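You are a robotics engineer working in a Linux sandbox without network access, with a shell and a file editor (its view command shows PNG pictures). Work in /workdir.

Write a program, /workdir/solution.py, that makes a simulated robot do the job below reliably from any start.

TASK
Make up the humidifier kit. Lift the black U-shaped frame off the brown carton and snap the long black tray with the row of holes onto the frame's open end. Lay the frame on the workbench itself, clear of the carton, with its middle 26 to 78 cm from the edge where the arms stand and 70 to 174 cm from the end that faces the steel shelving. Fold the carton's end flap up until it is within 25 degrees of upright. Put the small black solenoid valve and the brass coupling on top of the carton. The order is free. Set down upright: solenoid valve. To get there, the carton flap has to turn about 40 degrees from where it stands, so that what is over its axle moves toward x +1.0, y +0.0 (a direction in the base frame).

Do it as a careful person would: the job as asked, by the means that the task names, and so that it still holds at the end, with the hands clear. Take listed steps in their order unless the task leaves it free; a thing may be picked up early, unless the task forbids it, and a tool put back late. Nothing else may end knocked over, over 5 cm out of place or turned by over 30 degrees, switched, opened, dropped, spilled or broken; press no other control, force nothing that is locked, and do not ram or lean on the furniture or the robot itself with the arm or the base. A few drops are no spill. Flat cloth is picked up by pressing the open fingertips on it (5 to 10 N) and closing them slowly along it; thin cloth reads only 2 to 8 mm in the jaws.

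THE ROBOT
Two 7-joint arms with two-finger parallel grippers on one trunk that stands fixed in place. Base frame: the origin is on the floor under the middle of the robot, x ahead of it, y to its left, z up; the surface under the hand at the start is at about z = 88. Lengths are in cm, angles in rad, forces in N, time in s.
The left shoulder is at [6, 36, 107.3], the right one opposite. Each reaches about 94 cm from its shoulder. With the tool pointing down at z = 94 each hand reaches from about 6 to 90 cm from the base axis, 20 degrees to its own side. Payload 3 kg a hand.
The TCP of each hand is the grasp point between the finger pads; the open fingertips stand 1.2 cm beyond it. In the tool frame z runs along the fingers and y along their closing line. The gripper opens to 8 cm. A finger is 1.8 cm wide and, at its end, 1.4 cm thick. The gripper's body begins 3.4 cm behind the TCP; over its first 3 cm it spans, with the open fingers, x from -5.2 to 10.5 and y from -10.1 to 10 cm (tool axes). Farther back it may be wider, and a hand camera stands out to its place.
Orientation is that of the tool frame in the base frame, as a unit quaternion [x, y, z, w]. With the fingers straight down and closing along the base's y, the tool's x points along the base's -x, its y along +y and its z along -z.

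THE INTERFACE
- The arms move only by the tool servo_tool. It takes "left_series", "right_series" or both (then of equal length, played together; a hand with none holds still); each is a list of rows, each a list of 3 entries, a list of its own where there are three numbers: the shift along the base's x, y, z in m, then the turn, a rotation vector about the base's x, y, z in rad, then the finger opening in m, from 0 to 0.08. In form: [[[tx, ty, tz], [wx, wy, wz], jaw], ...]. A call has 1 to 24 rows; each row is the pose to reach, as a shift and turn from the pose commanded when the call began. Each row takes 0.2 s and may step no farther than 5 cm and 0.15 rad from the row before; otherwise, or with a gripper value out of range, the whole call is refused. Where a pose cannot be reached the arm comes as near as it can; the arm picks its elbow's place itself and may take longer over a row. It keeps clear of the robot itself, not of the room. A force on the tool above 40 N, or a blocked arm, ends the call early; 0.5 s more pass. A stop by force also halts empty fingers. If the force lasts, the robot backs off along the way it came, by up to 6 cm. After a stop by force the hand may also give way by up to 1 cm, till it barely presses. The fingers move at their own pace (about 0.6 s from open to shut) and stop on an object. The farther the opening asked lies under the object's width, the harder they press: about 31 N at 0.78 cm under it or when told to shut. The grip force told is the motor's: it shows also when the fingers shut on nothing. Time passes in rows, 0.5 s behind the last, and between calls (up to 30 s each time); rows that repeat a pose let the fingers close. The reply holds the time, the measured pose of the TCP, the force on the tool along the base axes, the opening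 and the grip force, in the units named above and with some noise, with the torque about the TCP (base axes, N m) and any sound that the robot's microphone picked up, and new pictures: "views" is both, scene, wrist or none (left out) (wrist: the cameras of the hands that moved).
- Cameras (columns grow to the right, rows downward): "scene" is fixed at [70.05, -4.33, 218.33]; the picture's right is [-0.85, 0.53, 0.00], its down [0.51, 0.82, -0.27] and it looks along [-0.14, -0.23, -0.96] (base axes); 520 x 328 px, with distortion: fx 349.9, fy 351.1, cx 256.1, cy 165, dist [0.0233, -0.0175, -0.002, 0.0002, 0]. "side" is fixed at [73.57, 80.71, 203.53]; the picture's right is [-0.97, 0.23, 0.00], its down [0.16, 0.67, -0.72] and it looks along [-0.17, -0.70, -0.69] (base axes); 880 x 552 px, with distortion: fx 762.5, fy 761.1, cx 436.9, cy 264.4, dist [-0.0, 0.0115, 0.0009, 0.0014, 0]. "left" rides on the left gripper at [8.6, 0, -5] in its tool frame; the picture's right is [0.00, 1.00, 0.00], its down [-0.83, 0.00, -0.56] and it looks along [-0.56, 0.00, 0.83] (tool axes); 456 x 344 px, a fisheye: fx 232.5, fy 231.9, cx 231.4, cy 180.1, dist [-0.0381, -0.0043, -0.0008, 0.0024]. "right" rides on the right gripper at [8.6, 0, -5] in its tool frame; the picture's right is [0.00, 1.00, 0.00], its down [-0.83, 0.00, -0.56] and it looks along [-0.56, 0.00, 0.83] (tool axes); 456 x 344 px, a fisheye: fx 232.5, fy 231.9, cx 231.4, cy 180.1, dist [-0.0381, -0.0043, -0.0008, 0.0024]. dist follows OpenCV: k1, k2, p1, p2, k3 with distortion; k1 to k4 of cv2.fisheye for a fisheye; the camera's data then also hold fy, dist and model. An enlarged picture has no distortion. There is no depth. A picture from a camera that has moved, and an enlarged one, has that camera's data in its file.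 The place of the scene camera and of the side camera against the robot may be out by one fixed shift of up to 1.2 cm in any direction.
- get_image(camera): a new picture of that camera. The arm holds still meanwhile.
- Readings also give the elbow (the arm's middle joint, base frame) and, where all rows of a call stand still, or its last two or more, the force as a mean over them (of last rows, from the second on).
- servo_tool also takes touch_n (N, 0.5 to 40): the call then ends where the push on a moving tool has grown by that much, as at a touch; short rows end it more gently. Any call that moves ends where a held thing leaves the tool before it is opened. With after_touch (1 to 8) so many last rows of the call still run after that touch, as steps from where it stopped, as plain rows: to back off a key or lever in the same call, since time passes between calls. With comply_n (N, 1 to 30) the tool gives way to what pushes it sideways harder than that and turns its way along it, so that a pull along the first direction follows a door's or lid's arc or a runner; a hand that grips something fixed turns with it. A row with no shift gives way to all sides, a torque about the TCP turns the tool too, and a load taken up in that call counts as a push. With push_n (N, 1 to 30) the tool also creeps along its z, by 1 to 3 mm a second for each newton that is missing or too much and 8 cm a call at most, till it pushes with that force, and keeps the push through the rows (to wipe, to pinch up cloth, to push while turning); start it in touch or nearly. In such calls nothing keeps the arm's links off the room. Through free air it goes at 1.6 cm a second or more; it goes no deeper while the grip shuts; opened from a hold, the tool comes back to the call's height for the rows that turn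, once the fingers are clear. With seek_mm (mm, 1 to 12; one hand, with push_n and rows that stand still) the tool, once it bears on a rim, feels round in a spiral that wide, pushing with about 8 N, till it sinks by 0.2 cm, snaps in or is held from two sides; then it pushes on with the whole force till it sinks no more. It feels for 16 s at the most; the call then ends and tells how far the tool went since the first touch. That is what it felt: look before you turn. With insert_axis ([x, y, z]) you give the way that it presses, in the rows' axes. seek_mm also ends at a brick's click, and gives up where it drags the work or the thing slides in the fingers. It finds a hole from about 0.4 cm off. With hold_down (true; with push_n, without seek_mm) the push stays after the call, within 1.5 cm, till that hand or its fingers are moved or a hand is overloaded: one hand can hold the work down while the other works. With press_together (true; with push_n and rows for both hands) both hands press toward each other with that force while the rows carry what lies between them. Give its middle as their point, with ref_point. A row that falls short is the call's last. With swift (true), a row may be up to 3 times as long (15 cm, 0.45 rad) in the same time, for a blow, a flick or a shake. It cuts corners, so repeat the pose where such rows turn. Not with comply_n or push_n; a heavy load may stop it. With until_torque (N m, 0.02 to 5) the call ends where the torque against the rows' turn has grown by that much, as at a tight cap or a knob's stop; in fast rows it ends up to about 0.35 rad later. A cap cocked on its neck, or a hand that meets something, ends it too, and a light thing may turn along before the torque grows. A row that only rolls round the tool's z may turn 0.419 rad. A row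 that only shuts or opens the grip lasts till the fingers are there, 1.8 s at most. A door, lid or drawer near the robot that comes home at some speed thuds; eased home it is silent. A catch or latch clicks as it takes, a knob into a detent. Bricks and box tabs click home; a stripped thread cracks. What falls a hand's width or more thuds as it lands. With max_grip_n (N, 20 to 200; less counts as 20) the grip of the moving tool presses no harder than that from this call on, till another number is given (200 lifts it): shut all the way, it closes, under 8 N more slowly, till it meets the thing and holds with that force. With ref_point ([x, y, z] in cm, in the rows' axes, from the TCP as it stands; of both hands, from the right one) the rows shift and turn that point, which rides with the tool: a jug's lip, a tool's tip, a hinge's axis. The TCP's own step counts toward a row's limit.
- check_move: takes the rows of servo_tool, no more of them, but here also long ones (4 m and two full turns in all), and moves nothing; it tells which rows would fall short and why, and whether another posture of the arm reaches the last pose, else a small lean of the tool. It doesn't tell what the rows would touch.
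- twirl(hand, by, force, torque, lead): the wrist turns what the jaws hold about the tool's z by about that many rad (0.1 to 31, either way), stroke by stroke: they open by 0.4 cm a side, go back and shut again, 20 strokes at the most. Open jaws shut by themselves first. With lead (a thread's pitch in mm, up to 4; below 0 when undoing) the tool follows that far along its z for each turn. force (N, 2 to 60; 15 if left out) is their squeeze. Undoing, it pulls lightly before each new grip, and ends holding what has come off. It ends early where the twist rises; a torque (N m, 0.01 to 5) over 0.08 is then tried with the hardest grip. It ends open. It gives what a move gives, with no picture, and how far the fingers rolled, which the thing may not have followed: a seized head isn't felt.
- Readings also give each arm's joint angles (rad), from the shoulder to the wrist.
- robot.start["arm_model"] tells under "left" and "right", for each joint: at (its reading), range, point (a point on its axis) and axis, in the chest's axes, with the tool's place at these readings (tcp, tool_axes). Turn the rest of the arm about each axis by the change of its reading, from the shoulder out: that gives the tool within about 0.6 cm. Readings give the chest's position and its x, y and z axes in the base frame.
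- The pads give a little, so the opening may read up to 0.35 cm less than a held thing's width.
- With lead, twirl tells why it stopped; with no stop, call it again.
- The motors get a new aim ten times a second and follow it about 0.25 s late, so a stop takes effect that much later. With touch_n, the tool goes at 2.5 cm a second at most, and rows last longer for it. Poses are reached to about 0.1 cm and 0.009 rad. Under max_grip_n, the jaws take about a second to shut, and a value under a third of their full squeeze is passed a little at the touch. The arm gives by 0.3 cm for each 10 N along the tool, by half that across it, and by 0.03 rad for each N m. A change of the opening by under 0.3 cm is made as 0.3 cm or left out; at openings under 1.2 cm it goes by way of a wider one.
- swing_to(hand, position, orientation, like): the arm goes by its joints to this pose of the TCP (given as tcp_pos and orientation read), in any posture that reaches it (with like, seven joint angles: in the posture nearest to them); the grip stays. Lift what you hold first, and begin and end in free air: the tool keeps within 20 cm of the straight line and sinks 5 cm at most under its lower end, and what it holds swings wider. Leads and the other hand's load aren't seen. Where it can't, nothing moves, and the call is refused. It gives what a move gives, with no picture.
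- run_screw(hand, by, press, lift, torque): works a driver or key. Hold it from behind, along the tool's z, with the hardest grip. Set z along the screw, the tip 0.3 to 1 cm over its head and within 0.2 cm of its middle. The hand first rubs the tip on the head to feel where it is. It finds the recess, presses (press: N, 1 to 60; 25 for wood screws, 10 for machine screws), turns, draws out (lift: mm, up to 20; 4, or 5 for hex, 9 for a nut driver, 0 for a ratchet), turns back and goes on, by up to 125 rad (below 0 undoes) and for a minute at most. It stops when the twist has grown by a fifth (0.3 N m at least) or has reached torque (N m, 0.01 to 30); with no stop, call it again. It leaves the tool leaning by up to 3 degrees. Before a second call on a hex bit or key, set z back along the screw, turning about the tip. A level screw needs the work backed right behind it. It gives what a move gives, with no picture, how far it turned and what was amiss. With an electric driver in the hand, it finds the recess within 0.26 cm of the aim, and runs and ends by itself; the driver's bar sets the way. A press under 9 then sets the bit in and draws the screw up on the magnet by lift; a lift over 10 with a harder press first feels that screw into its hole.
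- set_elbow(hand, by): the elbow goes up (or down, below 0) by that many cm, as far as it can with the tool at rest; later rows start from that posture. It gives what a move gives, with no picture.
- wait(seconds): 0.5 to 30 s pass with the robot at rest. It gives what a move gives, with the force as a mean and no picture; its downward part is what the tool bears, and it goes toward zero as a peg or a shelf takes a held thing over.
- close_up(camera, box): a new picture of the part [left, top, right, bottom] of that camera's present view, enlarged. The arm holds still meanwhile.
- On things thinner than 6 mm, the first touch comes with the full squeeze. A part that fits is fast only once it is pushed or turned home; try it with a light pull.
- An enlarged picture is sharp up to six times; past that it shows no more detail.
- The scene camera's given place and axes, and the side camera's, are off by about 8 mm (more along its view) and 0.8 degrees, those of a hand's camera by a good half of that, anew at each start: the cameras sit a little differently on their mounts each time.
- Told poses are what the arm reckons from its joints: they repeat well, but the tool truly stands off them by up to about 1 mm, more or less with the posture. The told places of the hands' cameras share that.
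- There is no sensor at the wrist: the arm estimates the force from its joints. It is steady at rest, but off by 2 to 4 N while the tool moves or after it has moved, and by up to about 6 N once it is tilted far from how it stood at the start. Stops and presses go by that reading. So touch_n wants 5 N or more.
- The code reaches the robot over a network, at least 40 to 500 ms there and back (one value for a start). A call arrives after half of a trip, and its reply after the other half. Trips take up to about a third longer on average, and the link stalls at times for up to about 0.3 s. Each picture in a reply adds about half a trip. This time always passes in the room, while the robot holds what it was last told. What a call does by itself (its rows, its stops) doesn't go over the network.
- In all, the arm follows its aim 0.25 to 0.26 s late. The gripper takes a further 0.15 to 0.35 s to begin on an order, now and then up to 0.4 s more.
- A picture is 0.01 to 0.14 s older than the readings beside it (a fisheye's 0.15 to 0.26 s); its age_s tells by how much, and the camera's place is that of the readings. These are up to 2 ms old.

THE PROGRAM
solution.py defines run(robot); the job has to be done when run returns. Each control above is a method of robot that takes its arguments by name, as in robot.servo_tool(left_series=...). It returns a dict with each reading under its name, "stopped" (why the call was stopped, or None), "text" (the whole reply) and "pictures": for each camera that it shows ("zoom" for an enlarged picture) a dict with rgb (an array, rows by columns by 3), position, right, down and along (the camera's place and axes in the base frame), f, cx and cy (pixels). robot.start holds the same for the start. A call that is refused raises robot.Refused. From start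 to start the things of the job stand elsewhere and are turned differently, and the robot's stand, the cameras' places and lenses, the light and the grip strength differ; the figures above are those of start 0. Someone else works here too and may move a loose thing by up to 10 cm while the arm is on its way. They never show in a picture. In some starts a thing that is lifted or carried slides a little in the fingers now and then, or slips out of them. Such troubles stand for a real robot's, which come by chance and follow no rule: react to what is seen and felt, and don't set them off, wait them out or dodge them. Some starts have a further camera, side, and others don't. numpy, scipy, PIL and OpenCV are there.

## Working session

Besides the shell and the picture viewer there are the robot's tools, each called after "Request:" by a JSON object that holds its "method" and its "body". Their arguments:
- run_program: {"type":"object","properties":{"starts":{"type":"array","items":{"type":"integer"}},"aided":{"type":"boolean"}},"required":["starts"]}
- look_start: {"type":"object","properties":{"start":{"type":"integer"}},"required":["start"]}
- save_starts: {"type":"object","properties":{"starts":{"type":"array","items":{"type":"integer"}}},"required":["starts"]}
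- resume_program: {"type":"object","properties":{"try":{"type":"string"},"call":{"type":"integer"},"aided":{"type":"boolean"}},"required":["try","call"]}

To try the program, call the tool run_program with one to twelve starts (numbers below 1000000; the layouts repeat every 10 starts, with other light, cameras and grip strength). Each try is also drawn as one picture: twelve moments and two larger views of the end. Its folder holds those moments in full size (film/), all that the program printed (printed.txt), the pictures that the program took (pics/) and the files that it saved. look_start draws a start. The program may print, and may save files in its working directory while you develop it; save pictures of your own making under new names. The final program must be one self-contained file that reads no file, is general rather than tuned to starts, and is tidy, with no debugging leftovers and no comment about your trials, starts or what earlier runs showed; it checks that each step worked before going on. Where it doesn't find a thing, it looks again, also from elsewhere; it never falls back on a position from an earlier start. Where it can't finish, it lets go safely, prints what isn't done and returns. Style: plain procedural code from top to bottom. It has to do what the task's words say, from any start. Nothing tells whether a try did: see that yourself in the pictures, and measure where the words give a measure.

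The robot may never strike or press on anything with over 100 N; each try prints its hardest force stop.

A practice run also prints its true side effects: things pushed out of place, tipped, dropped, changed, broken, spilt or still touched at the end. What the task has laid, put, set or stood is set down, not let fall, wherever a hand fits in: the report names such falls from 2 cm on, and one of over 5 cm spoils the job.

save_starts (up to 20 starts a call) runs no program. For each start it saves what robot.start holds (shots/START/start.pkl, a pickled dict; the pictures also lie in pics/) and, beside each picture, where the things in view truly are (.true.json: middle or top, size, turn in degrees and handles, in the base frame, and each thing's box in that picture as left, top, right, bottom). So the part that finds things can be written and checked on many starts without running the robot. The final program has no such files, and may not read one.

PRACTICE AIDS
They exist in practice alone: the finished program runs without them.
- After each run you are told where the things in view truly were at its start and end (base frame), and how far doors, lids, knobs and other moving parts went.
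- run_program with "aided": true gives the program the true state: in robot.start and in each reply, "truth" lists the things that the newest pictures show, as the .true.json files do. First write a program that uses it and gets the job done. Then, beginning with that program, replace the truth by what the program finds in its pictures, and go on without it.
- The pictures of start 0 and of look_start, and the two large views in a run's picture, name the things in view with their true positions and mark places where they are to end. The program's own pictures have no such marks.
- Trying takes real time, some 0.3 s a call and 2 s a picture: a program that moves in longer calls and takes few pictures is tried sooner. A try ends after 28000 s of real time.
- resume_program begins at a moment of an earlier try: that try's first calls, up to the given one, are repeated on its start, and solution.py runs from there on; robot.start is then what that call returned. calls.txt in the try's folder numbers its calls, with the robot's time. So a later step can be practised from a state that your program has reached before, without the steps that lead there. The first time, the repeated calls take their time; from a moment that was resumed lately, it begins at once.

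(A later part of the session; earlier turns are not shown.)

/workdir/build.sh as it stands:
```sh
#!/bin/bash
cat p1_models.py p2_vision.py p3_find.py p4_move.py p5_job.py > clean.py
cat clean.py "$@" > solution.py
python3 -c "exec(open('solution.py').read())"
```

```bash
cd /workdir && cat p5_job.py
```

```text
# ---------------------------------------------------------------- taking and setting down

# Per thing: the TCP's place in it, the usual opening, the widths to expect by closing direction, the turns that leave it
# looking the same, and the share of its outline that has to show from close above.
GRIPS = {
    "frame": dict(point=(0, 17.2, 2.25), opening=6, widths={0: (2.7, 3.3)}, flips=(0,), share=0.25),
    "tray": dict(point=(0, 0, 0.4), opening=8, widths={0: (4.3, 4.65)}, flips=(0, 180), share=0.38),
    "valve": dict(point=(0, 0, 4.0), opening=7, widths={90: (2.8, 3.6), 0: (2.7, 4.2)}, flips=(0,), share=0.4),
    "coupling": dict(point=(0, 0, 0.25), opening=8, widths={90: (4.8, 5.5), 0: (2.0, 3.3)}, flips=(0,), share=0.45),
}
GRIPS["kit"] = GRIPS["frame"]
ROOM, MISSED = {}, {}


def slant(pose):
    """How far the tool leans from pointing straight down."""
    return 180 - tilt(pose)


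def off_bearing(hand, pose):
    return abs((heading((pose[0], pose[1] * DOWN.inv())) - bearing(hand, pose[0]) + 180) % 360 - 180)


def stands(name, grip):
    """Whether the hand stays off the surface when it sets the thing down upright in this grip."""
    return at(chain(upright(name, (0, 0, 0), 0), grip), np.vstack(hand_solids(GRIPS[name]["opening"])))[:, 2].min() > 0.2


def grips(hand, name, things):
    """Grips that keep clear of these things, the handiest first; small things have more of them, for tight places.

    Each is (the thing's pose, the tool's pose in the thing's frame, the opening, the range of widths to expect).
    """
    spec, ranked = GRIPS[name], []
    sides, leans, cramped = (0,), (0,), [(False, 0, 0)]
    if name in SMALL:
        sides, leans = (0, 180), range(-100, 101, 10)
        cramped += itertools.product([True], (0, -20, 20), (0, 0.4))
    for (rank, (way, widths)), flip, side, lean, (tight, skew, higher) in itertools.product(
            enumerate(spec["widths"].items()), spec["flips"], sides, leans, cramped):
        pose = chain(PLACES[name], (np.zeros(3), turn("z", flip)))
        grip = withdrawn((np.array(spec["point"], float), turn("yz", lean, way + side + skew) * DOWN), higher)
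        grasp = chain(pose, grip)
        if slant(grasp) < 60:
            cost = (slant(grasp) / 30) ** 2 + (lean / 30) ** 2 + (off_bearing(hand, grasp) / 90) ** 2
            cost += rank + 3 * tight + abs(skew) / 5 + higher + 30 * (not stands(name, grip))
            ranked.append((cost, (pose, grip, widths[1] + 1.1 if tight else spec["opening"], widths), 0.25 if tight else 0.8))
    for _, option, gap in sorted(ranked, key=itemgetter(0)):
        grasp, solids = chain(*option[:2]), hand_solids(option[2])
        on_the_way = grasp, raised(grasp, 2), withdrawn(grasp, 2), withdrawn(grasp, 4)
        if headroom(solids, grasp) > 0.2 and all(elbowroom(solids, pose, things) > gap for pose in on_the_way):
            yield option


def hover(name, pose, grip):
    """The tool's pose just short of the grip, with the fingertips a little above the thing."""
    grasp = chain(pose, grip)
    return withdrawn(grasp, (body(name, pose)[:, 2].max() + 2.7 - grasp[0][2]) / max(np.cos(np.radians(slant(grasp))), 0.6))


def still_there(picture, name, pose):
    """The thing's pose as seen just before the grip. A row of holes looks alike when shifted, so that is tried too.

    A thing that was missed here before, and has since been found here again, is taken to be there.
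    """
    share, seen = judged([picture], name, pose, FLAT / 2)
    shifts = HOLE_PITCH * np.array([-2, -1, 1, 2]) if name == "tray" else []
    rivals = [judged([picture], name, (at(pose, (shift, 0, 0)), pose[1]), FLAT)[0] - 0.04 for shift in shifts]
    if share > max([GRIPS[name]["share"]] + rivals) and np.linalg.norm(seen[0] - pose[0]) < 1.2:
        return seen
    if np.linalg.norm(MISSED.pop(name, np.inf) - pose[0]) < 1:
        return pose
    MISSED[name] = pose[0]
    raise Setback(f"the {name} is no longer where it was")


def take(robot, hand, name):
    options = list(itertools.islice(grips(hand, name, besides(name)), 60))
    set_jaw(robot, hand, min([option[2] for option in options], default=8))
    pose, grip, opening, widths = options[go(robot, hand, [[hover(name, *o[:2]), chain(*o[:2])] for o in options])]
    set_jaw(robot, hand, opening)
    seen = still_there(photo(robot, hand), name, pose)
    move(robot, hand, hover(name, seen, grip), 1)
    if not move(robot, hand, chain(seen, grip), 0.4, touch_n=8):
        raise Setback(f"the fingers met something on their way to the {name}")
    set_jaw(robot, hand, 0)
    if not widths[0] < NOW[hand + "_width"] < widths[1]:
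        let_go(robot, hand, opening)
        raise Setback(f"the fingers did not close on the {name} as they should")
    HELD[hand] = name, inverse(grip)
    move(robot, hand, raised(tool(hand), manner(name)[2]), 0.7)


def let_go(robot, hand, opening):
    HELD.pop(hand, None)
    set_jaw(robot, hand, opening)
    move(robot, hand, withdrawn(tool(hand), 5), 1.5)


def set_down(robot, hand, spots):
    """Sets the held thing down in the first of these poses that the hand can get it to."""
    name, seat = HELD[hand]
    solids = hand_solids(GRIPS[name]["opening"])
    spots = [spot for spot in spots if elbowroom(solids, chain(spot, inverse(seat)), besides(name, "carton")) > 1.5][:60]
    goals = [chain(spot, inverse(seat)) for spot in spots]
    chosen = go(robot, hand, [[raised(goal, manner(name)[3]), goal] for goal in goals])
    move(robot, hand, raised(goals[chosen], -0.3), 0.15, touch_n=6)
    PLACES[name] = spots[chosen]
    DROPPED.discard(name)
    let_go(robot, hand, GRIPS[name]["opening"])


def free_spots(hand, name, places, yaws, gap, cost):
    """Poses of the held thing at these places that leave a gap to the other things, the cheapest first.

    They are upright where the grip allows it.
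    """
    solid, seat, ranked = [SHAPES[name]["corners"]], HELD[hand][1], []
    rest = SHAPES[name]["rests"][0] if stands(name, inverse(seat)) else PLACES[name][1].as_euler("xyz", degrees=True)[:2]
    stance = resting(SHAPES[name], rest)
    for place, yaw in itertools.product(places, yaws):
        spot = chain((place, turn("z", yaw)), stance)
        grasp = chain(spot, inverse(seat))
        if np.linalg.norm(grasp[0][:2] - SHOULDERS[hand]) < 80 and off_bearing(hand, grasp) < 110:
            ranked.append((cost(spot) + off_bearing(hand, grasp) / 15, spot))
    things = besides(name) if places[0][2] == BENCH else besides(name, "carton")
    return [spot for _, spot in sorted(ranked, key=itemgetter(0))[:1500] if elbowroom(solid, spot, things) > gap]


def clutter(name, pose):
    """The share of the ground under a pose that did not look like bare bench in the survey."""
    low, high = SHAPES[name]["corners"].min(0) - 2, SHAPES[name]["corners"].max(0) + 2
    ground = at(pose, box(np.linspace(low[0], high[0], 12), np.linspace(low[1], high[1], 12), (0,)))
    return 1 - np.nan_to_num(sample(ROOM["bare"], np.float32(ground[None, :, 1::-1] + (100, 0)))).mean()


def zone(margin):
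    """Where the frame's middle has to lie, as ranges of x and y."""
    edge, end = ROOM["edge"], ROOM["end"]
    return (edge + 26 + margin, edge + 78 - margin), (end - 174 + margin, end - 70 - margin)


def put_on_bench(robot, hand):
    """Sets the held thing down on free bench nearby; the frame goes where it has to end."""
    name = HELD[hand][0]
    here = PLACES[name][0]
    if name in ("frame", "kit"):
        (xs, ys), yaws, gap = zone(6), range(-30, 61, 15), 3
    else:
        (xs, ys), yaws, gap = ((ROOM["edge"] + 18, 75), (-70, 35)), range(0, 360, 30), 4 if name == "tray" else 9
    places = box(np.arange(*xs, 1.5), np.arange(*ys, 4), (BENCH,))
    set_down(robot, hand, free_spots(hand, name, places, yaws, gap,
                                     lambda spot: np.linalg.norm(spot[0] - here) + 40 * clutter(name, spot)))


# ---------------------------------------------------------------- the steps of the job

def get_bearings(robot):
    """Learns how the cameras sit, and where the things and the bench's edges are."""
    for hand in OTHER:
        set_jaw(robot, hand, 8)
        park(robot, hand)
    for hand in OTHER:
        learn_mount(photo(robot, hand))
    left = survey(robot, "left")
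    for name in ("frame", "carton"):
        recognise(left, name, 34)
    right = survey(robot, "right")
    for name in ("coupling", "tray", "valve"):
        recognise(right, name, 34)
    ROOM["edge"] = edge = straight_edge(right, np.arange(12, 45, 0.4), np.arange(-70.0, -20), 0)
    ROOM["end"] = straight_edge(left, edge + np.arange(3.0, 48), np.arange(50, 125, 0.4), 1)
    ground = plane_grid(np.arange(0.0, 125), np.arange(-100.0, 100), BENCH)
    ROOM["bare"] = np.max([np.nan_to_num(sample(picture["maps"], pixels(picture, lens(picture), ground))[..., 3])
                           for picture in left + right], axis=0)
    for name, pose in PLACES.items():
        ROOM["bare"][np.all(np.abs(at(inverse(pose), ground.reshape(-1, 3)))[:, :2]
                            < SHAPES[name]["corners"].max(0)[:2] + 3, axis=1).reshape(ground.shape[:2])] = 1
    return True


def fold_flap(robot):
    """Pushes the flap up with the side of the shut fingers."""
    locate(robot, "carton")
    carton = PLACES["carton"]
    pictures = look(robot, "right", at(carton, (-14.8, 0, 0)), 30, aims(10, heading(carton)))
    if pictures:
        PLACES["carton"] = carton = judged(pictures, "carton", carton, FLAT / 3)[1]
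        if flap_angle(pictures[0]) < 23:
            return True
    start, end = ((at(carton, FLAP_AXLE + (x, 0, 3.4)), turn("z", heading(carton)) * DOWN) for x in (-6.5, -2.0))
    if elbowroom(hand_solids(0), end, besides("carton")) < 0.5:
        raise Setback("something is in the way at the flap")
    set_jaw(robot, "right", 0)
    go(robot, "right", [[start, end]])
    move(robot, "right", end, 0.35)
    move(robot, "right", start, 1)
    move(robot, "right", raised(start, 12), 3)
    return False


def right_tray(robot):
    """Tips a tray that lies on its side back on its feet, by pushing its upper flange."""
    pose = PLACES["tray"]
    push = unit(-pose[1].apply(UP) * (1, 1, 0))
    if tilt(pose) > 120:
        raise Setback("the tray lies upside down")
    flange = max((at(pose, (0, y, 2.4)) for y in (-3.5, 3.5)), key=lambda point: point[2])
    yaw = np.degrees(np.arctan2(push[1], push[0]))
    rotations = sorted((turn("z", yaw + side) * DOWN for side in (0, 180)), key=lambda r: off_bearing("right", (flange, r)))
    strokes = [[(flange + ahead * push + rise * UP, rotation) for ahead, rise in ((-3.5, -0.6), (-0.9, -0.6), (4.6, 0.2))]
               for rotation in rotations]
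    set_jaw(robot, "right", 0)
    for pose in strokes[go(robot, "right", strokes)][1:]:
        move(robot, "right", pose, 0.4, touch_n=10)
    move(robot, "right", raised(tool("right"), 8), 2)


def hold_frame(robot):
    """Holds the frame level over the carton, with room for the other hand at its open end and over the tray."""
    carton = PLACES["carton"][0]
    y = max(carton[1] + 1, body("tray", PLACES["tray"])[:, 1].max() + 30.5)
    place = np.array([np.clip(carton[0] + 3, 48, 58), y, BENCH + 17.5])
    if np.linalg.norm(PLACES["frame"][0] - place) > 2:
        go(robot, "left", [[chain((place, turn("z", 0)), inverse(HELD["left"][1]))]])


def measure_frame(robot):
    """Finds the held frame with the other hand's camera."""
    target = at(PLACES["frame"], (-5, -17.5, 0))
    pictures = [picture for roll in (0, 35)
                for picture in look(robot, "right", target, 26, [turn("yx", lean, roll) * DOWN for lean in (25, 13)])]
    if len(pictures) < 2:
        raise Setback("there is no room to look at the frame")
    share, pose = polished(pictures, "frame", PLACES["frame"], np.array([0.5, 0.3, 0.8, 3, 3, 1.5]), tool("left")[0])
    if share < SURE:
        raise Setback("the frame is not to be seen in the hand")
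    PLACES["frame"] = fit(pictures, SHAPES["frame"], pose, besides("frame"), LOOSE, spans=(3, 2.5, 2, 2))
    HELD["left"] = "frame", chain(inverse(tool("left")), PLACES["frame"])


def slide_in(robot, frame, offset):
    """Leads the tray between the frame's arms in short steps, and tells whether it got in without shifting the frame."""
    def goal(short):
        seat = TRAY_SEAT[0] + (offset[0], -short, offset[1]), TRAY_SEAT[1]
        return chain(chain(frame, seat), inverse(HELD["right"][1]))

    move(robot, "right", goal(5.5), 1)
    rest = tool("left")[0]
    for short in np.arange(4.9, 1.6, -0.35):
        move(robot, "right", goal(short), 1)
        if (tool("left")[0] - rest)[1] > 0.05:
            move(robot, "right", goal(5.5), 0.5)
            return False
    return True


def press_home(robot, inward):
    """Pushes until the snap is heard, then eases off; the other arm's give tells how hard the push is."""
    rest, snapped = tool("left")[0], False
    for _ in range(30):
        nudge(robot, "right", 0.25 * inward)
        snapped = "snap" in NOW["text"]
        if snapped or -np.dot(NOW["right_wrist_force"], inward) > 36 or (tool("left")[0] - rest) @ inward > 1.5:
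            break
    for _ in range(3):
        nudge(robot, "right", -1.7 * max((tool("left")[0] - rest) @ inward - 0.03, 0) * inward)
        snapped = snapped or "snap" in NOW["text"]
    return snapped


def snap_tray(robot):
    """Snaps the tray into the frame that the other hand holds, and lets go of it."""
    frame = PLACES["frame"]
    seated = chain(chain(frame, TRAY_SEAT), inverse(HELD["right"][1]))
    go(robot, "right", [[withdrawn(seated, 8), seated]])
    offsets = (0, 0), (0, -0.3), (0, 0.3), (0.25, 0), (-0.25, 0), (0, -0.6)
    if not any(slide_in(robot, frame, offset) for offset in offsets) or not press_home(robot, frame[1].apply([0, 1, 0])):
        move(robot, "right", withdrawn(tool("right"), 7), 0.7)
        raise Setback("the tray did not snap on")
    HELD["left"], PLACES["kit"] = ("kit", HELD["left"][1]), PLACES.pop("frame")
    del HELD["right"], PLACES["tray"]
    # The frame sags under the tray's weight; the fingers follow it so as not to catch the flanges.
    around_tray = chain(inverse(tool("left")), tool("right"))
    set_jaw(robot, "right", 8)
    move(robot, "right", chain(tool("left"), around_tray), 0.3)
    move(robot, "right", withdrawn(tool("right"), 4), 0.4)
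    move(robot, "right", withdrawn(tool("right"), 6), 2)


def join(robot):
    if "left" in HELD:
        hold_frame(robot)
    locate(robot, "tray")
    if tilt(PLACES["tray"]) > 30:
        right_tray(robot)
        return
    for name in SMALL:
        if name in PLACES and not any(grips("right", "tray", {name: PLACES[name]})):
            locate(robot, name)
            take(robot, "right", name)
            put_on_bench(robot, "right")
            return
    if "left" not in HELD:
        locate(robot, "frame")
        take(robot, "left", "frame")
    hold_frame(robot)
    measure_frame(robot)
    take(robot, "right", "tray")
    snap_tray(robot)


def make_kit(robot):
    """Snaps the tray on the frame and lays them on the bench."""
    if "kit" not in PLACES:
        join(robot)
        return False
    if "left" not in HELD:
        locate(robot, "kit")
        pose = PLACES["kit"]
        in_zone = all(low < value < high for value, (low, high) in zip(pose[0], zone(3)))
        clear = elbowroom([SHAPES["kit"]["corners"]], pose, besides("kit", *SMALL)) > 1
        if in_zone and clear and tilt(pose) < 4 and "kit" not in DROPPED:
            return True
        take(robot, "left", "kit")
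    park(robot, "right")
    put_on_bench(robot, "left")
    return False


def put_on_carton(robot, name, place):
    locate(robot, name)
    if on_carton(PLACES[name][0], 3.5) and tilt(PLACES[name]) < 20 and name not in DROPPED:
        return True
    hand = hand_for(name)
    take(robot, hand, name)
    if not stands(name, inverse(HELD[hand][1])):
        put_on_bench(robot, hand)
        return False
    wanted = at(PLACES["carton"], place)
    places = at(PLACES["carton"], box(np.arange(-10, 11, 2.5), (-5, 0, 5), (0,)))
    set_down(robot, hand, free_spots(hand, name, places, range(0, 360, 30), 3, lambda spot: np.linalg.norm(spot[0] - wanted)))
    return False


def put_coupling(robot):
    return put_on_carton(robot, "coupling", (-5, -5, 0))


def put_valve(robot):
    return put_on_carton(robot, "valve", (10, 5, 0))


def free_hands(robot, keep=()):
    """Sets down what the hands hold, but for the things to keep, and opens the empty ones clear of everything."""
    for hand in ("right", "left"):
        if hand not in HELD:
            if elbowroom(hand_solids(NOW[hand + "_width"]) + hand_solids(8), tool(hand), PLACES) < 1:
                let_go(robot, hand, JAWS[hand] or min(8, NOW[hand + "_width"] + 2))
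            if JAWS[hand] < 8:
                set_jaw(robot, hand, 8)
        elif HELD[hand][0] not in keep:
            put_on_bench(robot, hand)


def finish(robot):
    free_hands(robot)
    for hand in OTHER:
        park(robot, hand)
    return True


def achieve(robot, step, tries):
    """Repeats a step until it finds its part of the job done, and tells whether it has."""
    for _ in range(tries):
        try:
            free_hands(robot, ("frame", "kit") if step is make_kit else ())
            if step(robot):
                return True
        except (Setback, robot.Refused) as setback:
            print(f"Setback: {setback}.")
    return False


def run(robot):
    for memory in (MOUNTS, BENCH_COLOUR, PLACES, ROOM, MISSED, NOW, HELD, DROPPED):
        memory.clear()
    NOW.update(robot.start)
    JAWS.update(left=8, right=8)
    steps = {"the flap is not up": (fold_flap, 4), "the frame is not laid with the tray on it": (make_kit, 12),
             "the valve is not on the carton": (put_valve, 8), "the coupling is not on the carton": (put_coupling, 8)}
    undone = list(steps)
    if achieve(robot, get_bearings, 3):
        for _ in range(2):
            undone = [words for words, (step, tries) in steps.items() if not achieve(robot, step, tries)]
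    achieve(robot, finish, 3)
    print("Not done: " + "; ".join(undone) + "." if undone else "The kit is made up.")
```

```bash
cd /workdir && cat p1_models.py p3_find.py dbg.py
```

```text
"""Make up the humidifier kit with two arms and their hand cameras.

Lengths are in cm, angles in degrees, forces in N. A pose is (position, rotation) in the base frame.
"""
import itertools
from operator import itemgetter

import cv2
import numpy as np
from scipy.spatial import ConvexHull
from scipy.spatial.transform import Rotation

BENCH = 88.0
UP = np.array([0.0, 0.0, 1.0])
LENS_PLACE = np.array([8.6, 0.0, -5.0])
LENS_AXIS = np.array([-0.5625, 0.0, 0.8268])
NOTHING, PLAIN, BROWN, GREY, BLACK, HOLE, BRASS = range(7)
MAP_OF_TONE = np.array([0, 0, 2, 0, 0, 0, 1])
CARTON_SIZE = np.array([34.6, 26.4, 5.0])
FLAP_AXLE, FLAP_HEIGHT = np.array([-17.4, 0.0, -4.9]), 4.55
SMALL = "valve", "coupling"
HOLE_PITCH = 3.775
TRAY_SEAT = np.array([0.0, -17.5, 0.0]), Rotation.from_euler("x", 90, degrees=True)


# ---------------------------------------------------------------- geometry

def unit(v):
    return v / (np.linalg.norm(v, axis=-1, keepdims=True) + 1e-12)


def turn(axes, *angles):
    """Turns about the named fixed axes, one after the other."""
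    return Rotation.from_euler(axes, angles if len(angles) > 1 else angles[0], degrees=True)


def at(pose, points):
    return pose[0] + pose[1].apply(points)


def chain(a, b):
    return at(a, b[0]), a[1] * b[1]


def inverse(pose):
    return -pose[1].inv().apply(pose[0]), pose[1].inv()


def heading(pose):
    x = pose[1].apply([1, 0, 0])
    return np.degrees(np.arctan2(x[1], x[0]))


def tilt(pose):
    return np.degrees(np.arccos(np.clip(pose[1].apply(UP)[2], -1, 1)))


# ---------------------------------------------------------------- shapes of the things

def box(xs, ys, zs):
    return np.array(list(itertools.product(xs, ys, zs)), float)


def rod(axis, ends, radius, sides, middle=(0, 0, 0)):
    """Corners of a regular prism along the x or z axis."""
    a = np.arange(sides) * 2 * np.pi / sides
    rings = [np.c_[np.full(sides, end), radius * np.cos(a), radius * np.sin(a)] for end in ends]
    return np.roll(np.vstack(rings), axis, axis=1) + middle


def mirrored(corners, axis):
    return [corners, corners * np.where(np.arange(3) == axis, -1, 1)]


def shape(parts, gap=0.5, rests=((0, 0),), yaws=range(0, 180, 5)):
    """A thing made of convex parts, each given as (corners, tone).

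    gap spaces the marks on its edges, rests are its stable turns about x and y, yaws the headings that a search tries.
    """
    planes, marks = [], []
    for corners, _ in parts:
        hull = ConvexHull(corners)
        faces = hull.equations
        planes.append(np.resize(np.unique(faces.round(5) + 0.0, axis=0), (10, 4)))
        for i, k in itertools.product(range(len(faces)), range(3)):
            j = hull.neighbors[i, k]
            a, b = corners[np.delete(hull.simplices[i], k)]
            length = np.linalg.norm(b - a)
            if j > i and faces[i, :3] @ faces[j, :3] < 0.9999 and length > 0.7 * gap:
                count = int(min(round(length / gap), 24))
                marks += [[a + s * (b - a), (b - a) / length, faces[i, :3], faces[j, :3]]
                          for s in (np.arange(count) + 0.5) / count]
    return dict(corners=np.vstack([corners for corners, _ in parts]), tones=np.array([tone for _, tone in parts]),
                planes=np.array(planes), marks=np.array(marks), rests=rests, yaws=yaws)


def toned(tone, *parts):
    return [(corners, tone) for corners in parts]


def frame_parts():
    """Origin in the middle, the open end toward -y."""
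    web = np.vstack([box((13.12, 13.22), (-19.8, 17.9), (-2.72, 2.72)), box((13.56,), (-19.8, 17.9), (0,))])
    rail = np.vstack([box((12.22,), (-19.4, 17.9), (2.52, 2.66)), box((13.43,), (-19.4, 17.9), (2.6, 2.8))])
    rails = [r for half in mirrored(rail, 2) for r in mirrored(half, 0)]
    end = np.vstack([box((-13.2, 13.2), (15.63, 17.9), (-2.38, 2.38)), box((0,), (18.76,), (-2.38, 2.38))])
    return toned(BLACK, *mirrored(web, 0), *rails, end, box((-0.9, 0.9), (18, 19.8), (-0.8, 0.8)))


def tray_parts():
    """Origin in the middle, long along x, the flanged open side up."""
    sides = mirrored(box((-12.75, 12.75), (2.05, 2.25), (0.1, 2.4)), 1)
    ends = mirrored(box((12.61, 12.75), (-2.05, 2.05), (0.1, 2.4)), 0)
    flanges = mirrored(box((-11.38, 11.38), (2.25, 3.53), (2.2, 2.4)), 1)
    tabs = mirrored(box((12.75, 13.22), (-1.65, 1.65), (2.2, 2.4)), 0)
    skirts = mirrored(box((-12.05, 12.05), (2.2, 2.39), (-2.5, -0.7)), 1)
    floor = box((-12.75, 12.75), (-2.25, 2.25), (-0.7, 0.1))
    holes = [rod(2, (0.1, 0.55), 0.87, 8, (HOLE_PITCH * (i - 2.5), 0, 0)) for i in range(6)]
    return toned(BLACK, *sides, *ends, *flanges, *tabs, *skirts, floor) + toned(HOLE, *holes)


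def kit_parts():
    return frame_parts() + [(at(TRAY_SEAT, corners), min(tone, BLACK)) for corners, tone in tray_parts()]


def valve_parts():
    """Origin under the middle of the foot, the ports along x."""
    nuts = mirrored(rod(0, (2.27, 3.35), 0.72, 6, (0, 0, 1.2)), 0)
    pipe, cap = rod(0, (-2.27, 2.27), 0.45, 6, (0, 0, 1.2)), rod(2, (5.3, 5.9), 0.62, 6)
    body, coil = box((-1.5, 1.5), (-0.95, 0.95), (0, 2.2)), box((-1.53, 1.53), (-1.5, 1.5), (2.3, 5.3))
    return toned(BRASS, *nuts, pipe, cap, body) + toned(BLACK, coil)


def coupling_parts():
    """Origin in the middle, long along x."""
    return toned(BRASS, *mirrored(rod(0, (1.0, 2.55), 1.5, 6), 0), rod(0, (-1, 1), 1.05, 8))


def carton_parts():
    """Origin in the middle of the top, the flap toward -x."""
    printed, body = box((-16.7, 16.7), (-12.53, 12.18), (0, 0.02)), box((-17.3, 17.3), (-13.2, 13.2), (-5, 0))
    return [(printed, BROWN), (body, PLAIN)]


def finger_parts(jaw=8.0):
    """In the tool frame: the pale backs and links of the fingers, and their dark pads."""
    back = box((-0.9, 0.9), (0.93, 1.43), (-0.6, 0.95))
    link = np.vstack([box((-0.9, 0.9), (0.8, 1.57), (-0.6,)), box((-0.9, 0.9), (1.51, 2.53), (-2,))])
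    pad = box((-0.9, 0.9), (0.05, 0.93), (-0.6, 0.95))
    return [(corners, tone) for part, tone in ((back, BROWN), (link, BROWN), (pad, PLAIN))
            for corners in mirrored(part + (0, jaw / 2, 0), 1)]


def knuckles(jaw):
    return mirrored(box((-1.0, 1.0), (jaw / 2 + 0.7, jaw / 2 + 2.6), (-3.4, -2)), 1)


SHAPES = {
    "fingers": shape(finger_parts(), gap=0.2),
    "frame": shape(frame_parts(), yaws=range(0, 360, 4)),
    "tray": shape(tray_parts(), rests=((0, 0), (76, 0), (-76, 0), (180, 0))),
    "kit": shape(kit_parts(), rests=((-1.1, 0),), yaws=range(0, 360, 4)),
    "valve": shape(valve_parts(), gap=0.3, rests=((0, 0), (70, 0), (-70, 0), (0, 62), (0, -62)), yaws=range(0, 180, 15)),
    "coupling": shape(coupling_parts(), gap=0.3, rests=((0, 0), (0, 90)), yaws=range(0, 180, 15)),
    "carton": shape(carton_parts(), yaws=range(-88, 90, 4)),
}


# ---------------------------------------------------------------- recognising the things

PLACES = {}
FLAT = np.array([1.5, 1.5, 0.01, 0.02, 0.02, 6.0])
LOOSE = np.array([1.5, 1.5, 1.0, 6.0, 6.0, 6.0])
SURE = 0.5


def on_carton(points, margin=0.0):
    local = at(inverse(PLACES["carton"]), points)
    return np.all(np.abs(local[..., :2]) < CARTON_SIZE[:2] / 2 - margin, axis=-1)


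def level(points):
    """The height of the surface under the points."""
    return BENCH + (CARTON_SIZE[2] * on_carton(points) if "carton" in PLACES else 0)


def body(name, pose):
    return at(pose, SHAPES[name]["corners"])


def upright(name, place, yaw):
    return chain((np.asarray(place, float), turn("z", yaw)), resting(SHAPES[name], SHAPES[name]["rests"][0]))


def settled(name, pose):
    """The thing upright on the surface under this pose."""
    return upright(name, (*pose[0][:2], BENCH if name == "carton" else level(pose[0])), heading(pose))


def besides(*names):
    return {name: pose for name, pose in PLACES.items() if name not in names}


def judged(pictures, name, guess, slack):
    """The fitted pose, led by how well the two pictures that bear it out best do so."""
    pose = fit(pictures, SHAPES[name], guess, besides(name), slack)
    views = [agreement(picture, SHAPES[name], pose, besides(name)) for picture in pictures]
    return np.mean(sorted(share * min(1, seen / 0.6) for share, seen in views)[-2:]), pose


def polished(pictures, name, guess, slack, pivot=None):
    """The best of the fits that begin at the guess and at poses around it, turned about the pivot."""
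    best = judged(pictures, name, guess, slack)
    for step in np.vstack([np.diag(slack), -np.diag(slack)])[np.tile(slack > 0.4, 2)]:
        (place, rotation), twist = best[1], Rotation.from_rotvec(step[3:], degrees=True)
        middle = place if pivot is None else pivot
        moved = middle + twist.apply(place - middle) + step[:3], twist * rotation
        trial = judged(pictures, name, moved, slack)
        if trial[0] > best[0] + 0.01:
            best = trial
    return best


def search(pictures, name, radius):
    """The best fits, unlike each other, of a thing that rests within this radius of the pictures' aims."""
    found, leaders = [], []
    for picture, height in itertools.product(pictures, (BENCH, BENCH + CARTON_SIZE[2])):
        for guess in guesses(picture, name, height, picture["aim"], radius):
            if name in ("frame", "kit") or height == (BENCH if name == "carton" else level(guess[0])):
                found.append(judged(pictures, name, guess, FLAT))
    for _, pose in sorted(found, key=itemgetter(0), reverse=True):
        if all(np.abs(body(name, pose) - body(name, leader)).max() > 1 for leader in leaders):
            leaders.append(pose)
    flips = (0, 180) if name in ("frame", "kit") else (0,)
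    return [polished(pictures, name, (place, turn("z", flip) * rotation), FLAT)
            for place, rotation in leaders[:3] for flip in flips]


def recognise(pictures, name, radius):
    """Notes a thing's place if the pictures show it, where it was or elsewhere, and tells whether they do."""
    if not pictures:
        return False
    share, pose = judged(pictures, name, settled(name, PLACES[name]), FLAT) if name in PLACES else (0, None)
    if share < 0.72 or tilt(pose) > 10:
        share, pose = max([(share, pose)] + search(pictures, name, radius), key=itemgetter(0))
        if share > 0 and name != "carton":
            leaning = polished(pictures, name, pose, LOOSE)
            if leaning[0] > share + 0.1 or tilt(pose) > 10:
                share, pose = leaning
    if share > SURE:
        PLACES[name] = pose
    return share > SURE


def tray_seated(pictures, frame):
    return any(agreement(picture, SHAPES["tray"], chain(frame, TRAY_SEAT), {"frame": frame})[0] > 0.35 for picture in pictures)


def straight_edge(pictures, xs, ys, axis):
    """Where the clearest straight edge at the bench's height crosses this axis."""
    steps = []
    for picture in pictures:
        colours = np.log(cv2.GaussianBlur(picture["rgb"].astype(np.float32), (0, 0), 0.8) + 10)
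        colours[np.isnan(picture["maps"][..., 0])] = np.nan
        strip = np.moveaxis(sample(colours, pixels(picture, lens(picture), plane_grid(xs, ys, BENCH))), axis, 0)
        steps.append(np.nan_to_num(np.abs(strip[4:] - strip[:-4]).max(2)))
    return (xs, ys)[axis][2 + np.percentile(np.max(steps, axis=0), 25, axis=1).argmax()]


def flap_angle(picture):
    """The flap's angle from upright, read off its upper fold: the outermost edge with brown card on its inner side."""
    angles = np.arange(-5, 70, 0.5)
    folds = FLAP_AXLE + turn("y", -angles).apply(FLAP_HEIGHT * UP)
    lines = folds[:, None] + box((0,), range(-9, 10), (0,))
    inner, outer = (at(PLACES["carton"], (lines + (s, 0, 0)).reshape(-1, 3)).reshape(lines.shape) for s in (0.15, -0.15))
    brown = [sample(picture["maps"], pixels(picture, lens(picture), side))[..., 2] for side in (inner, outer)]
    drop = np.nan_to_num(brown[0] - brown[1]).mean(1)
    peaks = (drop[1:-1] >= drop[:-2]) & (drop[1:-1] > drop[2:]) & (drop[1:-1] > 0.2)
    return angles[1:-1][peaks].max() if peaks.any() else np.inf


# ======== DEBUG
import pickle, time
NAMES={'frame':'new pad frame','kit':'new pad frame','tray':'clean distribution tray','valve':'solenoid valve','coupling':'brass coupling','carton':'water panel carton'}
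LOG=[];TRUTH={};EV=[]
def show(ps): return f"{np.round(ps[0],2).tolist()} {np.round(ps[1].as_euler('xyz',degrees=True),1).tolist()}"
def terr(n,ps):
    t=TRUTH.get(NAMES[n])
    if not t: return ''
    c={'carton':(0,0,-2.5),'valve':(0,0,2.95)}.get(n,(0,0,0))
    return f" err{np.round(at(ps,c)-t['centre'],2).tolist()} y{t['yaw']} t{t['tilt']}"
OUT=[]
def print(*a,end='\n'): OUT.append(' '.join(map(str,a))+end)
def say(*a): print(f"[{NOW.get('time',0):.0f}|{len(LOG)}|c{CALLS[0]}]",*a)
CALLS=[0]
class Counted:
    def __init__(s,r): s.r=r;s.start=r.start;s.Refused=r.Refused
    def __getattr__(s,k):
        CALLS[0]+=1;return getattr(s.r,k)
_photo=photo
def photo(robot,hand):
    p=_photo(robot,hand)
    t=NOW.get('truth')
    if t is not None:
        TRUTH.clear();TRUTH.update({o['name']:o for o in (t['things'] if isinstance(t,dict) else t)})
    p['n']=len(LOG)
    LOG.append(dict(raw=NOW['pictures'][hand],hand=hand,tool=tool(hand),jaw=NOW[hand+'_width'],truth=dict(TRUTH),places=dict(PLACES),held=dict(HELD),
        mounts={h:dict(m) for h,m in MOUNTS.items()},colour=dict(BENCH_COLOUR),time=NOW['time']))
    return p
_polished=polished;LAST=[]
def polished(pictures,name,guess,slack,pivot=None):
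    r=_polished(pictures,name,guess,slack,pivot);LAST.append(r);return r
_recognise=recognise
def recognise(pictures,name,radius):
    LAST.clear();t=time.time();EV.append(('recognise',name,radius,[p['n'] for p in pictures],[p['aim'] for p in pictures],dict(PLACES)))
    r=_recognise(pictures,name,radius)
    say('rec',name,radius,r,[round(float(x[0]),2) for x in LAST] or round(float(LJ[0]),2),(show(PLACES[name])+terr(name,PLACES[name])) if r else '',f'{time.time()-t:.0f}s')
    return r
_judged=judged;LJ=[0]
def judged(pictures,name,guess,slack):
    r=_judged(pictures,name,guess,slack);LJ[0]=r[0]
    if np.array_equal(slack,FLAT/2):
        EV.append(('hover',name,pictures[0]['n'],guess));say('hover',name,round(r[0],2),np.round(r[1][0]-guess[0],2).tolist(),terr(name,r[1]))
    return r
_measure_frame=measure_frame
def measure_frame(robot):
    LAST.clear();b=PLACES['frame']
    try:_measure_frame(robot)
    finally: EV.append(('air',len(LOG)-1,b));say('air',[round(float(x[0]),2) for x in LAST],'delta',show(chain(inverse(b),PLACES['frame'])),terr('frame',PLACES['frame']))
_slide_in=slide_in
def slide_in(robot,frame,offset):
    r=_slide_in(robot,frame,offset);say('slide',offset,r);return r
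_nudge=nudge
def nudge(robot,hand,shift):
    _nudge(robot,hand,shift)
    TRACE.append(f"{-NOW['right_wrist_force'][1]:.0f}/{NOW['left_tcp_pos'][1]-NOW['right_tcp_pos'][1]:.2f}"+('S' if 'snap' in NOW['text'] else ''))
TRACE=[]
_press_home=press_home
def press_home(robot,inward):
    TRACE.clear()
    try: return _press_home(robot,inward)
    finally: say('press',' '.join(TRACE[5:]))
_snap_tray=snap_tray
def snap_tray(robot):
    _snap_tray(robot);say('snapped')
_move=move
def move(robot,hand,goal,pace,**o):
    if pace==0.3: say('sag',np.round(goal[0]-tool(hand)[0],2).tolist())
    a=tool('left')[0];r=_move(robot,hand,goal,pace,**o)
    if pace==0.15: say('down',r,round(tool(hand)[0][2]-goal[0][2]-0.3,2),'w',NOW[hand+'_width'])
    if pace==0.4 and slant(goal)>70: say('out',np.round(tool('left')[0]-a,2).tolist())
    return r
_flap_angle=flap_angle
def flap_angle(p):
    r=_flap_angle(p);say('flap',r,TRUTH.get('carton flap',{}).get('now'));return r
_send=send
def send(robot,hand,poses,**o):
    try: return _send(robot,hand,poses,**o)
    finally:
        if NOW['stopped'] and not (o.get('touch_n')==6): say('STOP',hand,NOW['stopped'][:75],NOW[hand+'_tcp_pos'])
        if 'thud' in NOW['text']: say('thud')
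_take=take
def take(robot,hand,name):
    _take(robot,hand,name);say('took',name,'w',NOW[hand+'_width'],'g',NOW[hand+'_grasp_force'],'slant',round(slant(tool(hand))),'lean',round(slant(HELD[hand][1])))
_set_down=set_down
def set_down(robot,hand,spots):
    n=HELD[hand][0];_set_down(robot,hand,spots);say('set',n,show(PLACES[n]))
_get_bearings=get_bearings
def get_bearings(robot):
    r=_get_bearings(robot);say('edges',round(ROOM['edge'],1),round(ROOM['end'],1));return r
_run=run
def run(robot):
    t=time.time()
    try: _run(Counted(robot))
    finally:
        say('real',round(time.time()-t));pickle.dump(dict(log=LOG,ev=EV,room=ROOM),open('data.pkl','wb'))
        open('log.txt','w').write(''.join(OUT))
        import sys;sys.stdout.write(''.join(l for l in OUT if l.startswith(('Setback','Not done','The kit')))[-400:])
```

```bash
cd /workdir && cat p2_vision.py; cat t22.py
```

```text
# ---------------------------------------------------------------- pictures

MOUNTS = {}
BENCH_COLOUR = {}


def lens(picture, mount=None):
    """The camera's pose, corrected by what has been learnt about its mount."""
    mount = MOUNTS[picture["hand"]]["error"] if mount is None else mount
    return chain(picture["told"], (mount[:3], Rotation.from_rotvec(mount[3:])))


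def pixels(picture, camera, points):
    local = (points - camera[0]) @ camera[1].as_matrix()
    radius = np.hypot(local[..., 0], local[..., 1]) + 1e-9
    angle = np.minimum(np.arctan2(radius, local[..., 2]), 1.6)
    scale = angle * np.polyval(np.r_[picture["dist"][::-1], 1], angle ** 2) / radius
    return np.stack([picture["cx"] + picture["f"] * scale * local[..., 0],
                     picture["cy"] + picture["fy"] * scale * local[..., 1]], -1).astype(np.float32)


def sample(image, places):
    return cv2.remap(image, places, None, cv2.INTER_LINEAR, borderValue=(np.nan,) * 4)


def ramp(values, zero, one):
    return np.clip((values - zero) / (one - zero), 0, 1)


def plane_grid(xs, ys, z):
    return np.stack(np.meshgrid(xs, ys, [z], indexing="ij"), -1)[:, :, 0]


def develop(raw, hand, tool, jaw):
    """Adds maps of how dark, brass, brown and bench-like each pixel is; NaN where the own hand hides the view."""
    picture = dict(raw, hand=hand, tool=tool)
    axes = np.column_stack([raw["right"], raw["down"], raw["along"]])
    picture["told"] = np.array(raw["position"], float), Rotation.from_matrix(axes)
    MOUNTS.setdefault(hand, dict(error=np.zeros(6), weight=np.diag([0.6 ** -2] * 3 + [0.008 ** -2] * 3)))
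    camera = lens(picture)
    rgb = cv2.GaussianBlur(raw["rgb"].astype(np.float32), (0, 0), 0.6)
    rows, columns = np.indices(rgb.shape[:2])
    hidden = (np.hypot(columns - raw["cx"], rows - raw["cy"]) > 0.98 * raw["f"]).astype(np.uint8)
    body = [box((-3, 3.4), (y, y + 1), (-4.2, -3.4)) for y in range(-10, 10)]
    for corners in [corners for corners, _ in finger_parts(jaw)] + knuckles(jaw) + body:
        outline = cv2.convexHull(pixels(picture, camera, at(tool, corners)).astype(np.int32))
        cv2.fillConvexPoly(hidden, outline, 1)
    rgb[cv2.dilate(hidden, np.ones((9, 9), np.uint8)) > 0] = np.nan
    if hand not in BENCH_COLOUR:
        ground = plane_grid(np.arange(40.0, 95), np.arange(-80.0, 40), BENCH)
        colours = sample(rgb, pixels(picture, camera, ground)).reshape(-1, 3)
        BENCH_COLOUR[hand] = np.nanmedian(colours[np.ptp(colours, axis=1) < 0.3 * colours.max(1)], axis=0)
    relative = (rgb + 6) / (BENCH_COLOUR[hand] + 6)
    light = relative.mean(2)
    red, blue = np.log(relative[..., 0] / relative[..., 1]), np.log(relative[..., 2] / relative[..., 1])
    brown = ramp(red, 0.02, 0.22) * ramp(light, 0.45, 0.9)
    glint = ramp(light, 1.9, 2.6) * ramp(red, 0.17, 0.12)
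    brass = np.maximum(ramp(-blue - red, 0.0, 0.14) * ramp(red, 0.03, 0.11) * ramp(light, 0.3, 0.5), glint)
    dark = np.clip(1.3 - light, 0, 1.3) * 1.4 * (1 - brass)
    bench = ramp(np.hypot(red, blue), 0.13, 0.07) * ramp(light, 0.45, 0.6) * ramp(light, 1.8, 1.5)
    picture["maps"] = np.dstack([dark, brass, brown, bench]).astype(np.float32)
    return picture


def cast(model, pose, eye, points):
    """Along the lines from the eye through the points: where the model is met (1 at the point), and the tone there.

    Black plastic that faces up shines with the room's light and looks grey.
    """
    axes = pose[1].as_matrix()
    normals = model["planes"][..., :3] @ axes.T
    rate = ((points - eye) @ normals.reshape(-1, 3).T).reshape(-1, *normals.shape[:2]) + 1e-12
    reach = -(normals @ (eye - pose[0]) + model["planes"][..., 3]) / rate
    entries = np.where(rate < 0, reach, -np.inf)
    enter, leave = entries.max(2), np.where(rate > 0, reach, np.inf).min(2)
    enter[(enter > leave) | (leave < 0)] = np.inf
    rows, part = np.arange(len(points)), enter.argmin(1)
    tone = model["tones"][part]
    tone[(tone == BLACK) & (normals[part, entries[rows, part].argmax(1), 2] > 0.6)] = GREY
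    return enter[rows, part], np.where(np.isfinite(enter[rows, part]), tone, NOTHING)


def outline(picture, camera, model, pose, others):
    """The model's visible edges between two tones: places, directions to the paler side, maps to read, pixel sizes."""
    eye = camera[0]
    marks = model["marks"] @ pose[1].as_matrix().T
    spots = marks[:, 0] + pose[0]
    facing = np.einsum("nk,nfk->nf", spots - eye, marks[:, 2:]).min(1) < 0
    spots, along = spots[facing], marks[facing, 1]
    unhidden = cast(model, pose, eye, spots + 0.02 * unit(marks[facing, 2] + marks[facing, 3]))[0] > 0.997
    spots, along = spots[unhidden], along[unhidden]
    across = unit(np.cross(spots - eye, along))
    size = np.linalg.norm(spots - eye, axis=1) / picture["f"]
    sides = np.array([cast(model, pose, eye, spots + s * size[:, None] * across)[1] for s in (-1.5, -0.1, 0.1, 1.5)])
    tones = sides.max(0)
    one, other = sides[:2], sides[2:]
    seen = ((one.min(0) > other.max(0)) | (other.min(0) > one.max(0))) & (tones > PLAIN)
    outward = across * np.sign(sides[1] - sides[2])[:, None]
    spots, outward, tones, size = spots[seen], outward[seen], tones[seen], size[seen]
    seen = np.ones(len(spots), bool)
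    for (name, other), s in itertools.product(others.items(), (-4, 4)):
        reach, tone = cast(SHAPES[name], other, eye, spots + s * size[:, None] * outward)
        seen &= (reach > 1) & (tone <= BROWN)
    return spots[seen], outward[seen], MAP_OF_TONE[tones[seen]], size[seen]


def profiles(picture, camera, marks, steps):
    """Each outline point's tone map, read across the outline at these steps (pixels, outward)."""
    spots, outward, tones, size = marks
    if not len(spots):
        return np.zeros((0, len(steps)))
    lines = spots[:, None] + (outward * size[:, None])[:, None] * steps[:, None]
    return sample(picture["maps"], pixels(picture, camera, lines))[np.arange(len(spots)), :, tones]


def edge_offsets(picture, camera, marks, span):
    """How far outside each outline point the picture's edge lies, and how much that can be trusted."""
    steps = np.arange(-span - 1.5, span + 1.6, 0.5)
    values = profiles(picture, camera, marks, steps)
    drop, steps = np.nan_to_num(values[:, :-4] - values[:, 4:]), steps[2:-2]
    peaks = (drop[:, 1:-1] >= drop[:, :-2]) & (drop[:, 1:-1] > drop[:, 2:])
    merit = np.minimum(drop[:, 1:-1], 0.5) * peaks * np.exp(-0.7 * (steps[1:-1] / span) ** 2)
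    rows, best = np.arange(len(drop)), merit.argmax(1) + 1
    before, peak, after = drop[rows, best - 1], drop[rows, best], drop[rows, best + 1]
    shift = np.clip(0.5 * (after - before) / np.maximum(2 * peak - before - after, 1e-6), -0.5, 0.5)
    return (steps[best] + 0.5 * shift) * marks[3], ramp(merit.max(1, initial=0), 0.04, 0.25)


def agreement(picture, model, pose, others):
    """The share of the model's outline that the picture bears out, and the share that is in view."""
    camera = lens(picture)
    marks = outline(picture, camera, model, pose, others)
    values = profiles(picture, camera, marks, np.array([-2.0, -1.2, 1.2, 2.0]))
    drop = values[:, :2].max(1, initial=0) - values[:, 2:].min(1, initial=9)
    known = np.isfinite(drop)
    return ramp(drop[known], 0.1, 0.35).sum() / (known.sum() + 3), known.sum() / (len(drop) + 1e-9)


def fit(pictures, model, pose, others, slack, spans=(9, 6, 4, 3, 2.5, 2.5), learn=False):
    """Moves the model until its outline lies on the edges of one hand's pictures.

    slack is how far the pose may be out along and about the base axes. With learn, the camera's mount is fitted too.
    """
    mount = MOUNTS[pictures[0]["hand"]]
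    error, start = mount["error"].copy(), pose
    prior = np.zeros((12, 12))
    prior[:6, :6] = np.diag(np.r_[slack[:3], np.radians(slack[3:])] ** -2.0)
    prior[6:, 6:] = mount["weight"] if learn else 1e9 * np.eye(6)
    for span in spans:
        rows, offsets, weights, sizes = [], [], [], []
        for picture in pictures:
            camera = lens(picture, error)
            spots, outward, _, size = marks = outline(picture, camera, model, pose, others)
            offset, trust = edge_offsets(picture, camera, marks, span)
            axes = camera[1].as_matrix()
            rows.append(np.hstack([outward, np.cross(spots - pose[0], outward),
                                   -outward @ axes, -np.cross(spots - camera[0], outward) @ axes]))
            offsets.append(offset)
            weights.append(trust / (1.5 * size) ** 2)
            sizes.append(size)
        rows, offsets, weights, sizes = (np.concatenate(v) for v in (rows, offsets, weights, sizes))
        strayed = np.r_[pose[0] - start[0], (pose[1] * start[1].inv()).as_rotvec(), error - mount["error"]]
        step = np.zeros(12)
        for width in (1.0, 0.5, 0.25, 0.25):
            robust = weights / (1 + ((offsets - rows @ step) / (width * span * sizes)) ** 2)
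            normal = rows.T @ (rows * robust[:, None]) + prior
            step = np.linalg.solve(normal, rows.T @ (robust * offsets) - prior @ strayed)
        pose = pose[0] + step[:3], Rotation.from_rotvec(step[3:6]) * pose[1]
        error += step[6:]
    if learn:
        doubt = np.linalg.inv(normal)[6:, 6:] + np.diag([0.03] * 3 + [0.0005] * 3) ** 2
        mount.update(error=error, weight=np.linalg.inv(doubt))
    return pose


def pale(picture):
    light = cv2.GaussianBlur(picture["rgb"].mean(2, dtype=np.float32), (0, 0), 0.6) / 200
    return dict(picture, maps=np.dstack([light] * 3))


def learn_mount(picture):
    """Finds the open fingers in the picture, and from them how the camera sits."""
    picture = pale(picture)
    camera, model = picture["told"], SHAPES["fingers"]
    spots, outward, _, size = outline(picture, camera, model, picture["tool"], {})
    shifts = box(*[np.arange(-1.8, 1.81, 0.15)] * 3)
    moved = spots - camera[1].apply(shifts)[:, None]
    inside, outside = (sample(picture["maps"], pixels(picture, camera, moved + s * size[:, None] * outward))[..., 0]
                       for s in (-3, 3))
    MOUNTS[picture["hand"]]["error"][:3] = shifts[np.nan_to_num(np.minimum(inside - outside, 0.4)).sum(1).argmax()]
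    fit([picture], model, picture["tool"], {}, np.full(6, 1e-4), spans=(5, 3, 2, 2), learn=True)
    return agreement(picture, model, picture["tool"], {})[0]


def resting(model, rest):
    """The pose of a model that lies at these turns about x and y on a surface at height 0."""
    rotation = turn("xy", *rest)
    return -UP * rotation.apply(model["corners"])[:, 2].min(), rotation


def stencil(model, rest):
    """How a resting model looks from above: groups of points, each with a map to read, and which must exceed which."""
    pose = resting(model, rest)
    corners = at(pose, model["corners"])
    low, high = corners.min(0), corners.max(0)
    ground = plane_grid(np.arange(low[0] - 5, high[0] + 5, 0.25), np.arange(low[1] - 5, high[1] + 5, 0.25), 0)
    eye, points = 1e4 * UP, ground.reshape(-1, 3)
    reach, tones = cast(model, pose, eye, points)
    apart = 0.25 * cv2.distanceTransform((tones == NOTHING).reshape(ground.shape[:2]).astype(np.uint8), cv2.DIST_L2, 3)
    ring = np.abs(apart.ravel() - 0.9 - 0.25 * high[2]) < 0.5
    points[:, 2] = np.where(tones == NOTHING, high[2] / 2, eye[2] * (1 - np.minimum(reach, 1)))
    chance = np.random.default_rng(0)
    points[tones == GREY, 2] *= chance.uniform(0.3, 1, np.sum(tones == GREY))
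    outward = (points - (low + high) / 2)[:, :2] / (high - low + 3)[:2]
    side = np.hstack([outward, -outward]).argmax(1)
    main = MAP_OF_TONE[tones.max()]
    own = (tones > PLAIN) & (MAP_OF_TONE[tones] == main)
    groups = {"own": (own, main), **{k: (ring & (side == k), main) for k in range(4)}}
    contrasts = [("own", k) for k in range(4)]
    if np.any(tones == HOLE):
        groups.update(holes=(tones == HOLE, main), floor=(tones == GREY, main))
        contrasts += [("holes", "floor")] * 2
    if np.any((tones > PLAIN) & ~own):
        groups["rest"] = (tones > PLAIN) & ~own, main
        contrasts += [("own", "rest")] * 2
    return pose, {key: (chance.permutation(points[chosen])[:60 if key == "own" else 20], index)
                  for key, (chosen, index) in groups.items()}, contrasts


def guesses(picture, name, level, middle, radius):
    """The likeliest poses of a thing that rests at this level within radius of the middle."""
    model, cell = SHAPES[name], 0.6
    margin = int((np.linalg.norm(model["corners"], axis=1).max() + 6) / cell)
    inner = int(radius / cell)
    steps = cell * np.arange(-inner - margin, inner + margin + 1)
    camera, count = lens(picture), 2 * inner + 1
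    maps = np.nan_to_num(np.maximum(picture["maps"][..., :3] * (1.7, 1, 1) - (0.6, 0, 0), 0)).astype(np.float32)
    maps = cv2.GaussianBlur(maps, (0, 0), 0.7)
    layers = [np.nan_to_num(sample(maps, pixels(picture, camera, plane_grid(middle[0] + steps, middle[1] + steps, z))))
              .transpose(2, 0, 1).copy() for z in level + np.arange(9.0)]
    found = []
    for rest in model["rests"]:
        pose, groups, contrasts = stencil(model, rest)
        best, best_yaw = np.full((count, count), -np.inf), np.zeros((count, count))
        for yaw in model["yaws"]:
            means = {}
            for key, (points, index) in groups.items():
                cells = np.rint(turn("z", yaw).apply(points) / (cell, cell, 1) + (margin, margin, 0)).astype(int)
                means[key] = sum(layers[k][index, i:i + count, j:j + count] for i, j, k in cells) / len(cells)
            steps_up = np.tanh([means[high] - means[low] for high, low in contrasts])
            score = (steps_up.mean(0) + steps_up.min(0)) / 2
            best_yaw[score > best] = yaw
            best = np.maximum(best, score)
        for _ in range(3):
            i, j = np.unravel_index(best.argmax(), best.shape)
            place = np.array([middle[0] + steps[margin + i], middle[1] + steps[margin + j], level])
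            found.append(chain((place, turn("z", best_yaw[i, j])), pose))
            best[max(i - 4, 0):i + 5, max(j - 4, 0):j + 5] = -np.inf
    return found
from dl import *
PLACES['carton']=upright('carton',(45.5,-2,88),0);PLACES['kit']=upright('kit',(79.5,0,88),0)
for name,p,w,pl in (('valve',(74,-32,88),3.2,(10,5,0)),('coupling',(67,-82,88),5.2,(-5,-5,0))):
    PLACES[name]=upright(name,p,117)
    o=next(grips('right',name,besides(name)));g=raised(chain(*o[:2]),.6)
    NOW.update(right_tcp_pos=g[0],right_orientation=g[1].as_quat(),right_width=w);HELD['right']=name,inverse(o[1])
    spot=upright(name,at(PLACES['carton'],pl),120);goal=chain(spot,o[1]);t=time.time()
    r=route('right',raised(goal,1.8));print(round(time.time()-t,1),len(r),[(round(q[0][1],1),round(q[0][2]-g[0][2]+.6,1)) for q in r][-20:].__repr__().replace('np.float64',''))
    print(max(np.linalg.norm(a[0]-b[0]) for a,b in zip(r,r[1:])),max((a[1]*b[1].inv()).magnitude() for a,b in zip(r,r[1:])))
    PLACES[name]=spot
```

```bash
cd /workdir && ./build.sh dbg.py && ls runs | tail -15
```

```text
022_start35
023_start30
023_start31
023_start35
023_start37
023_start39
023_start40
023_start41
023_start42
023_start43
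023_start44
024_start44
025_start44
026_start41
027_start41
```

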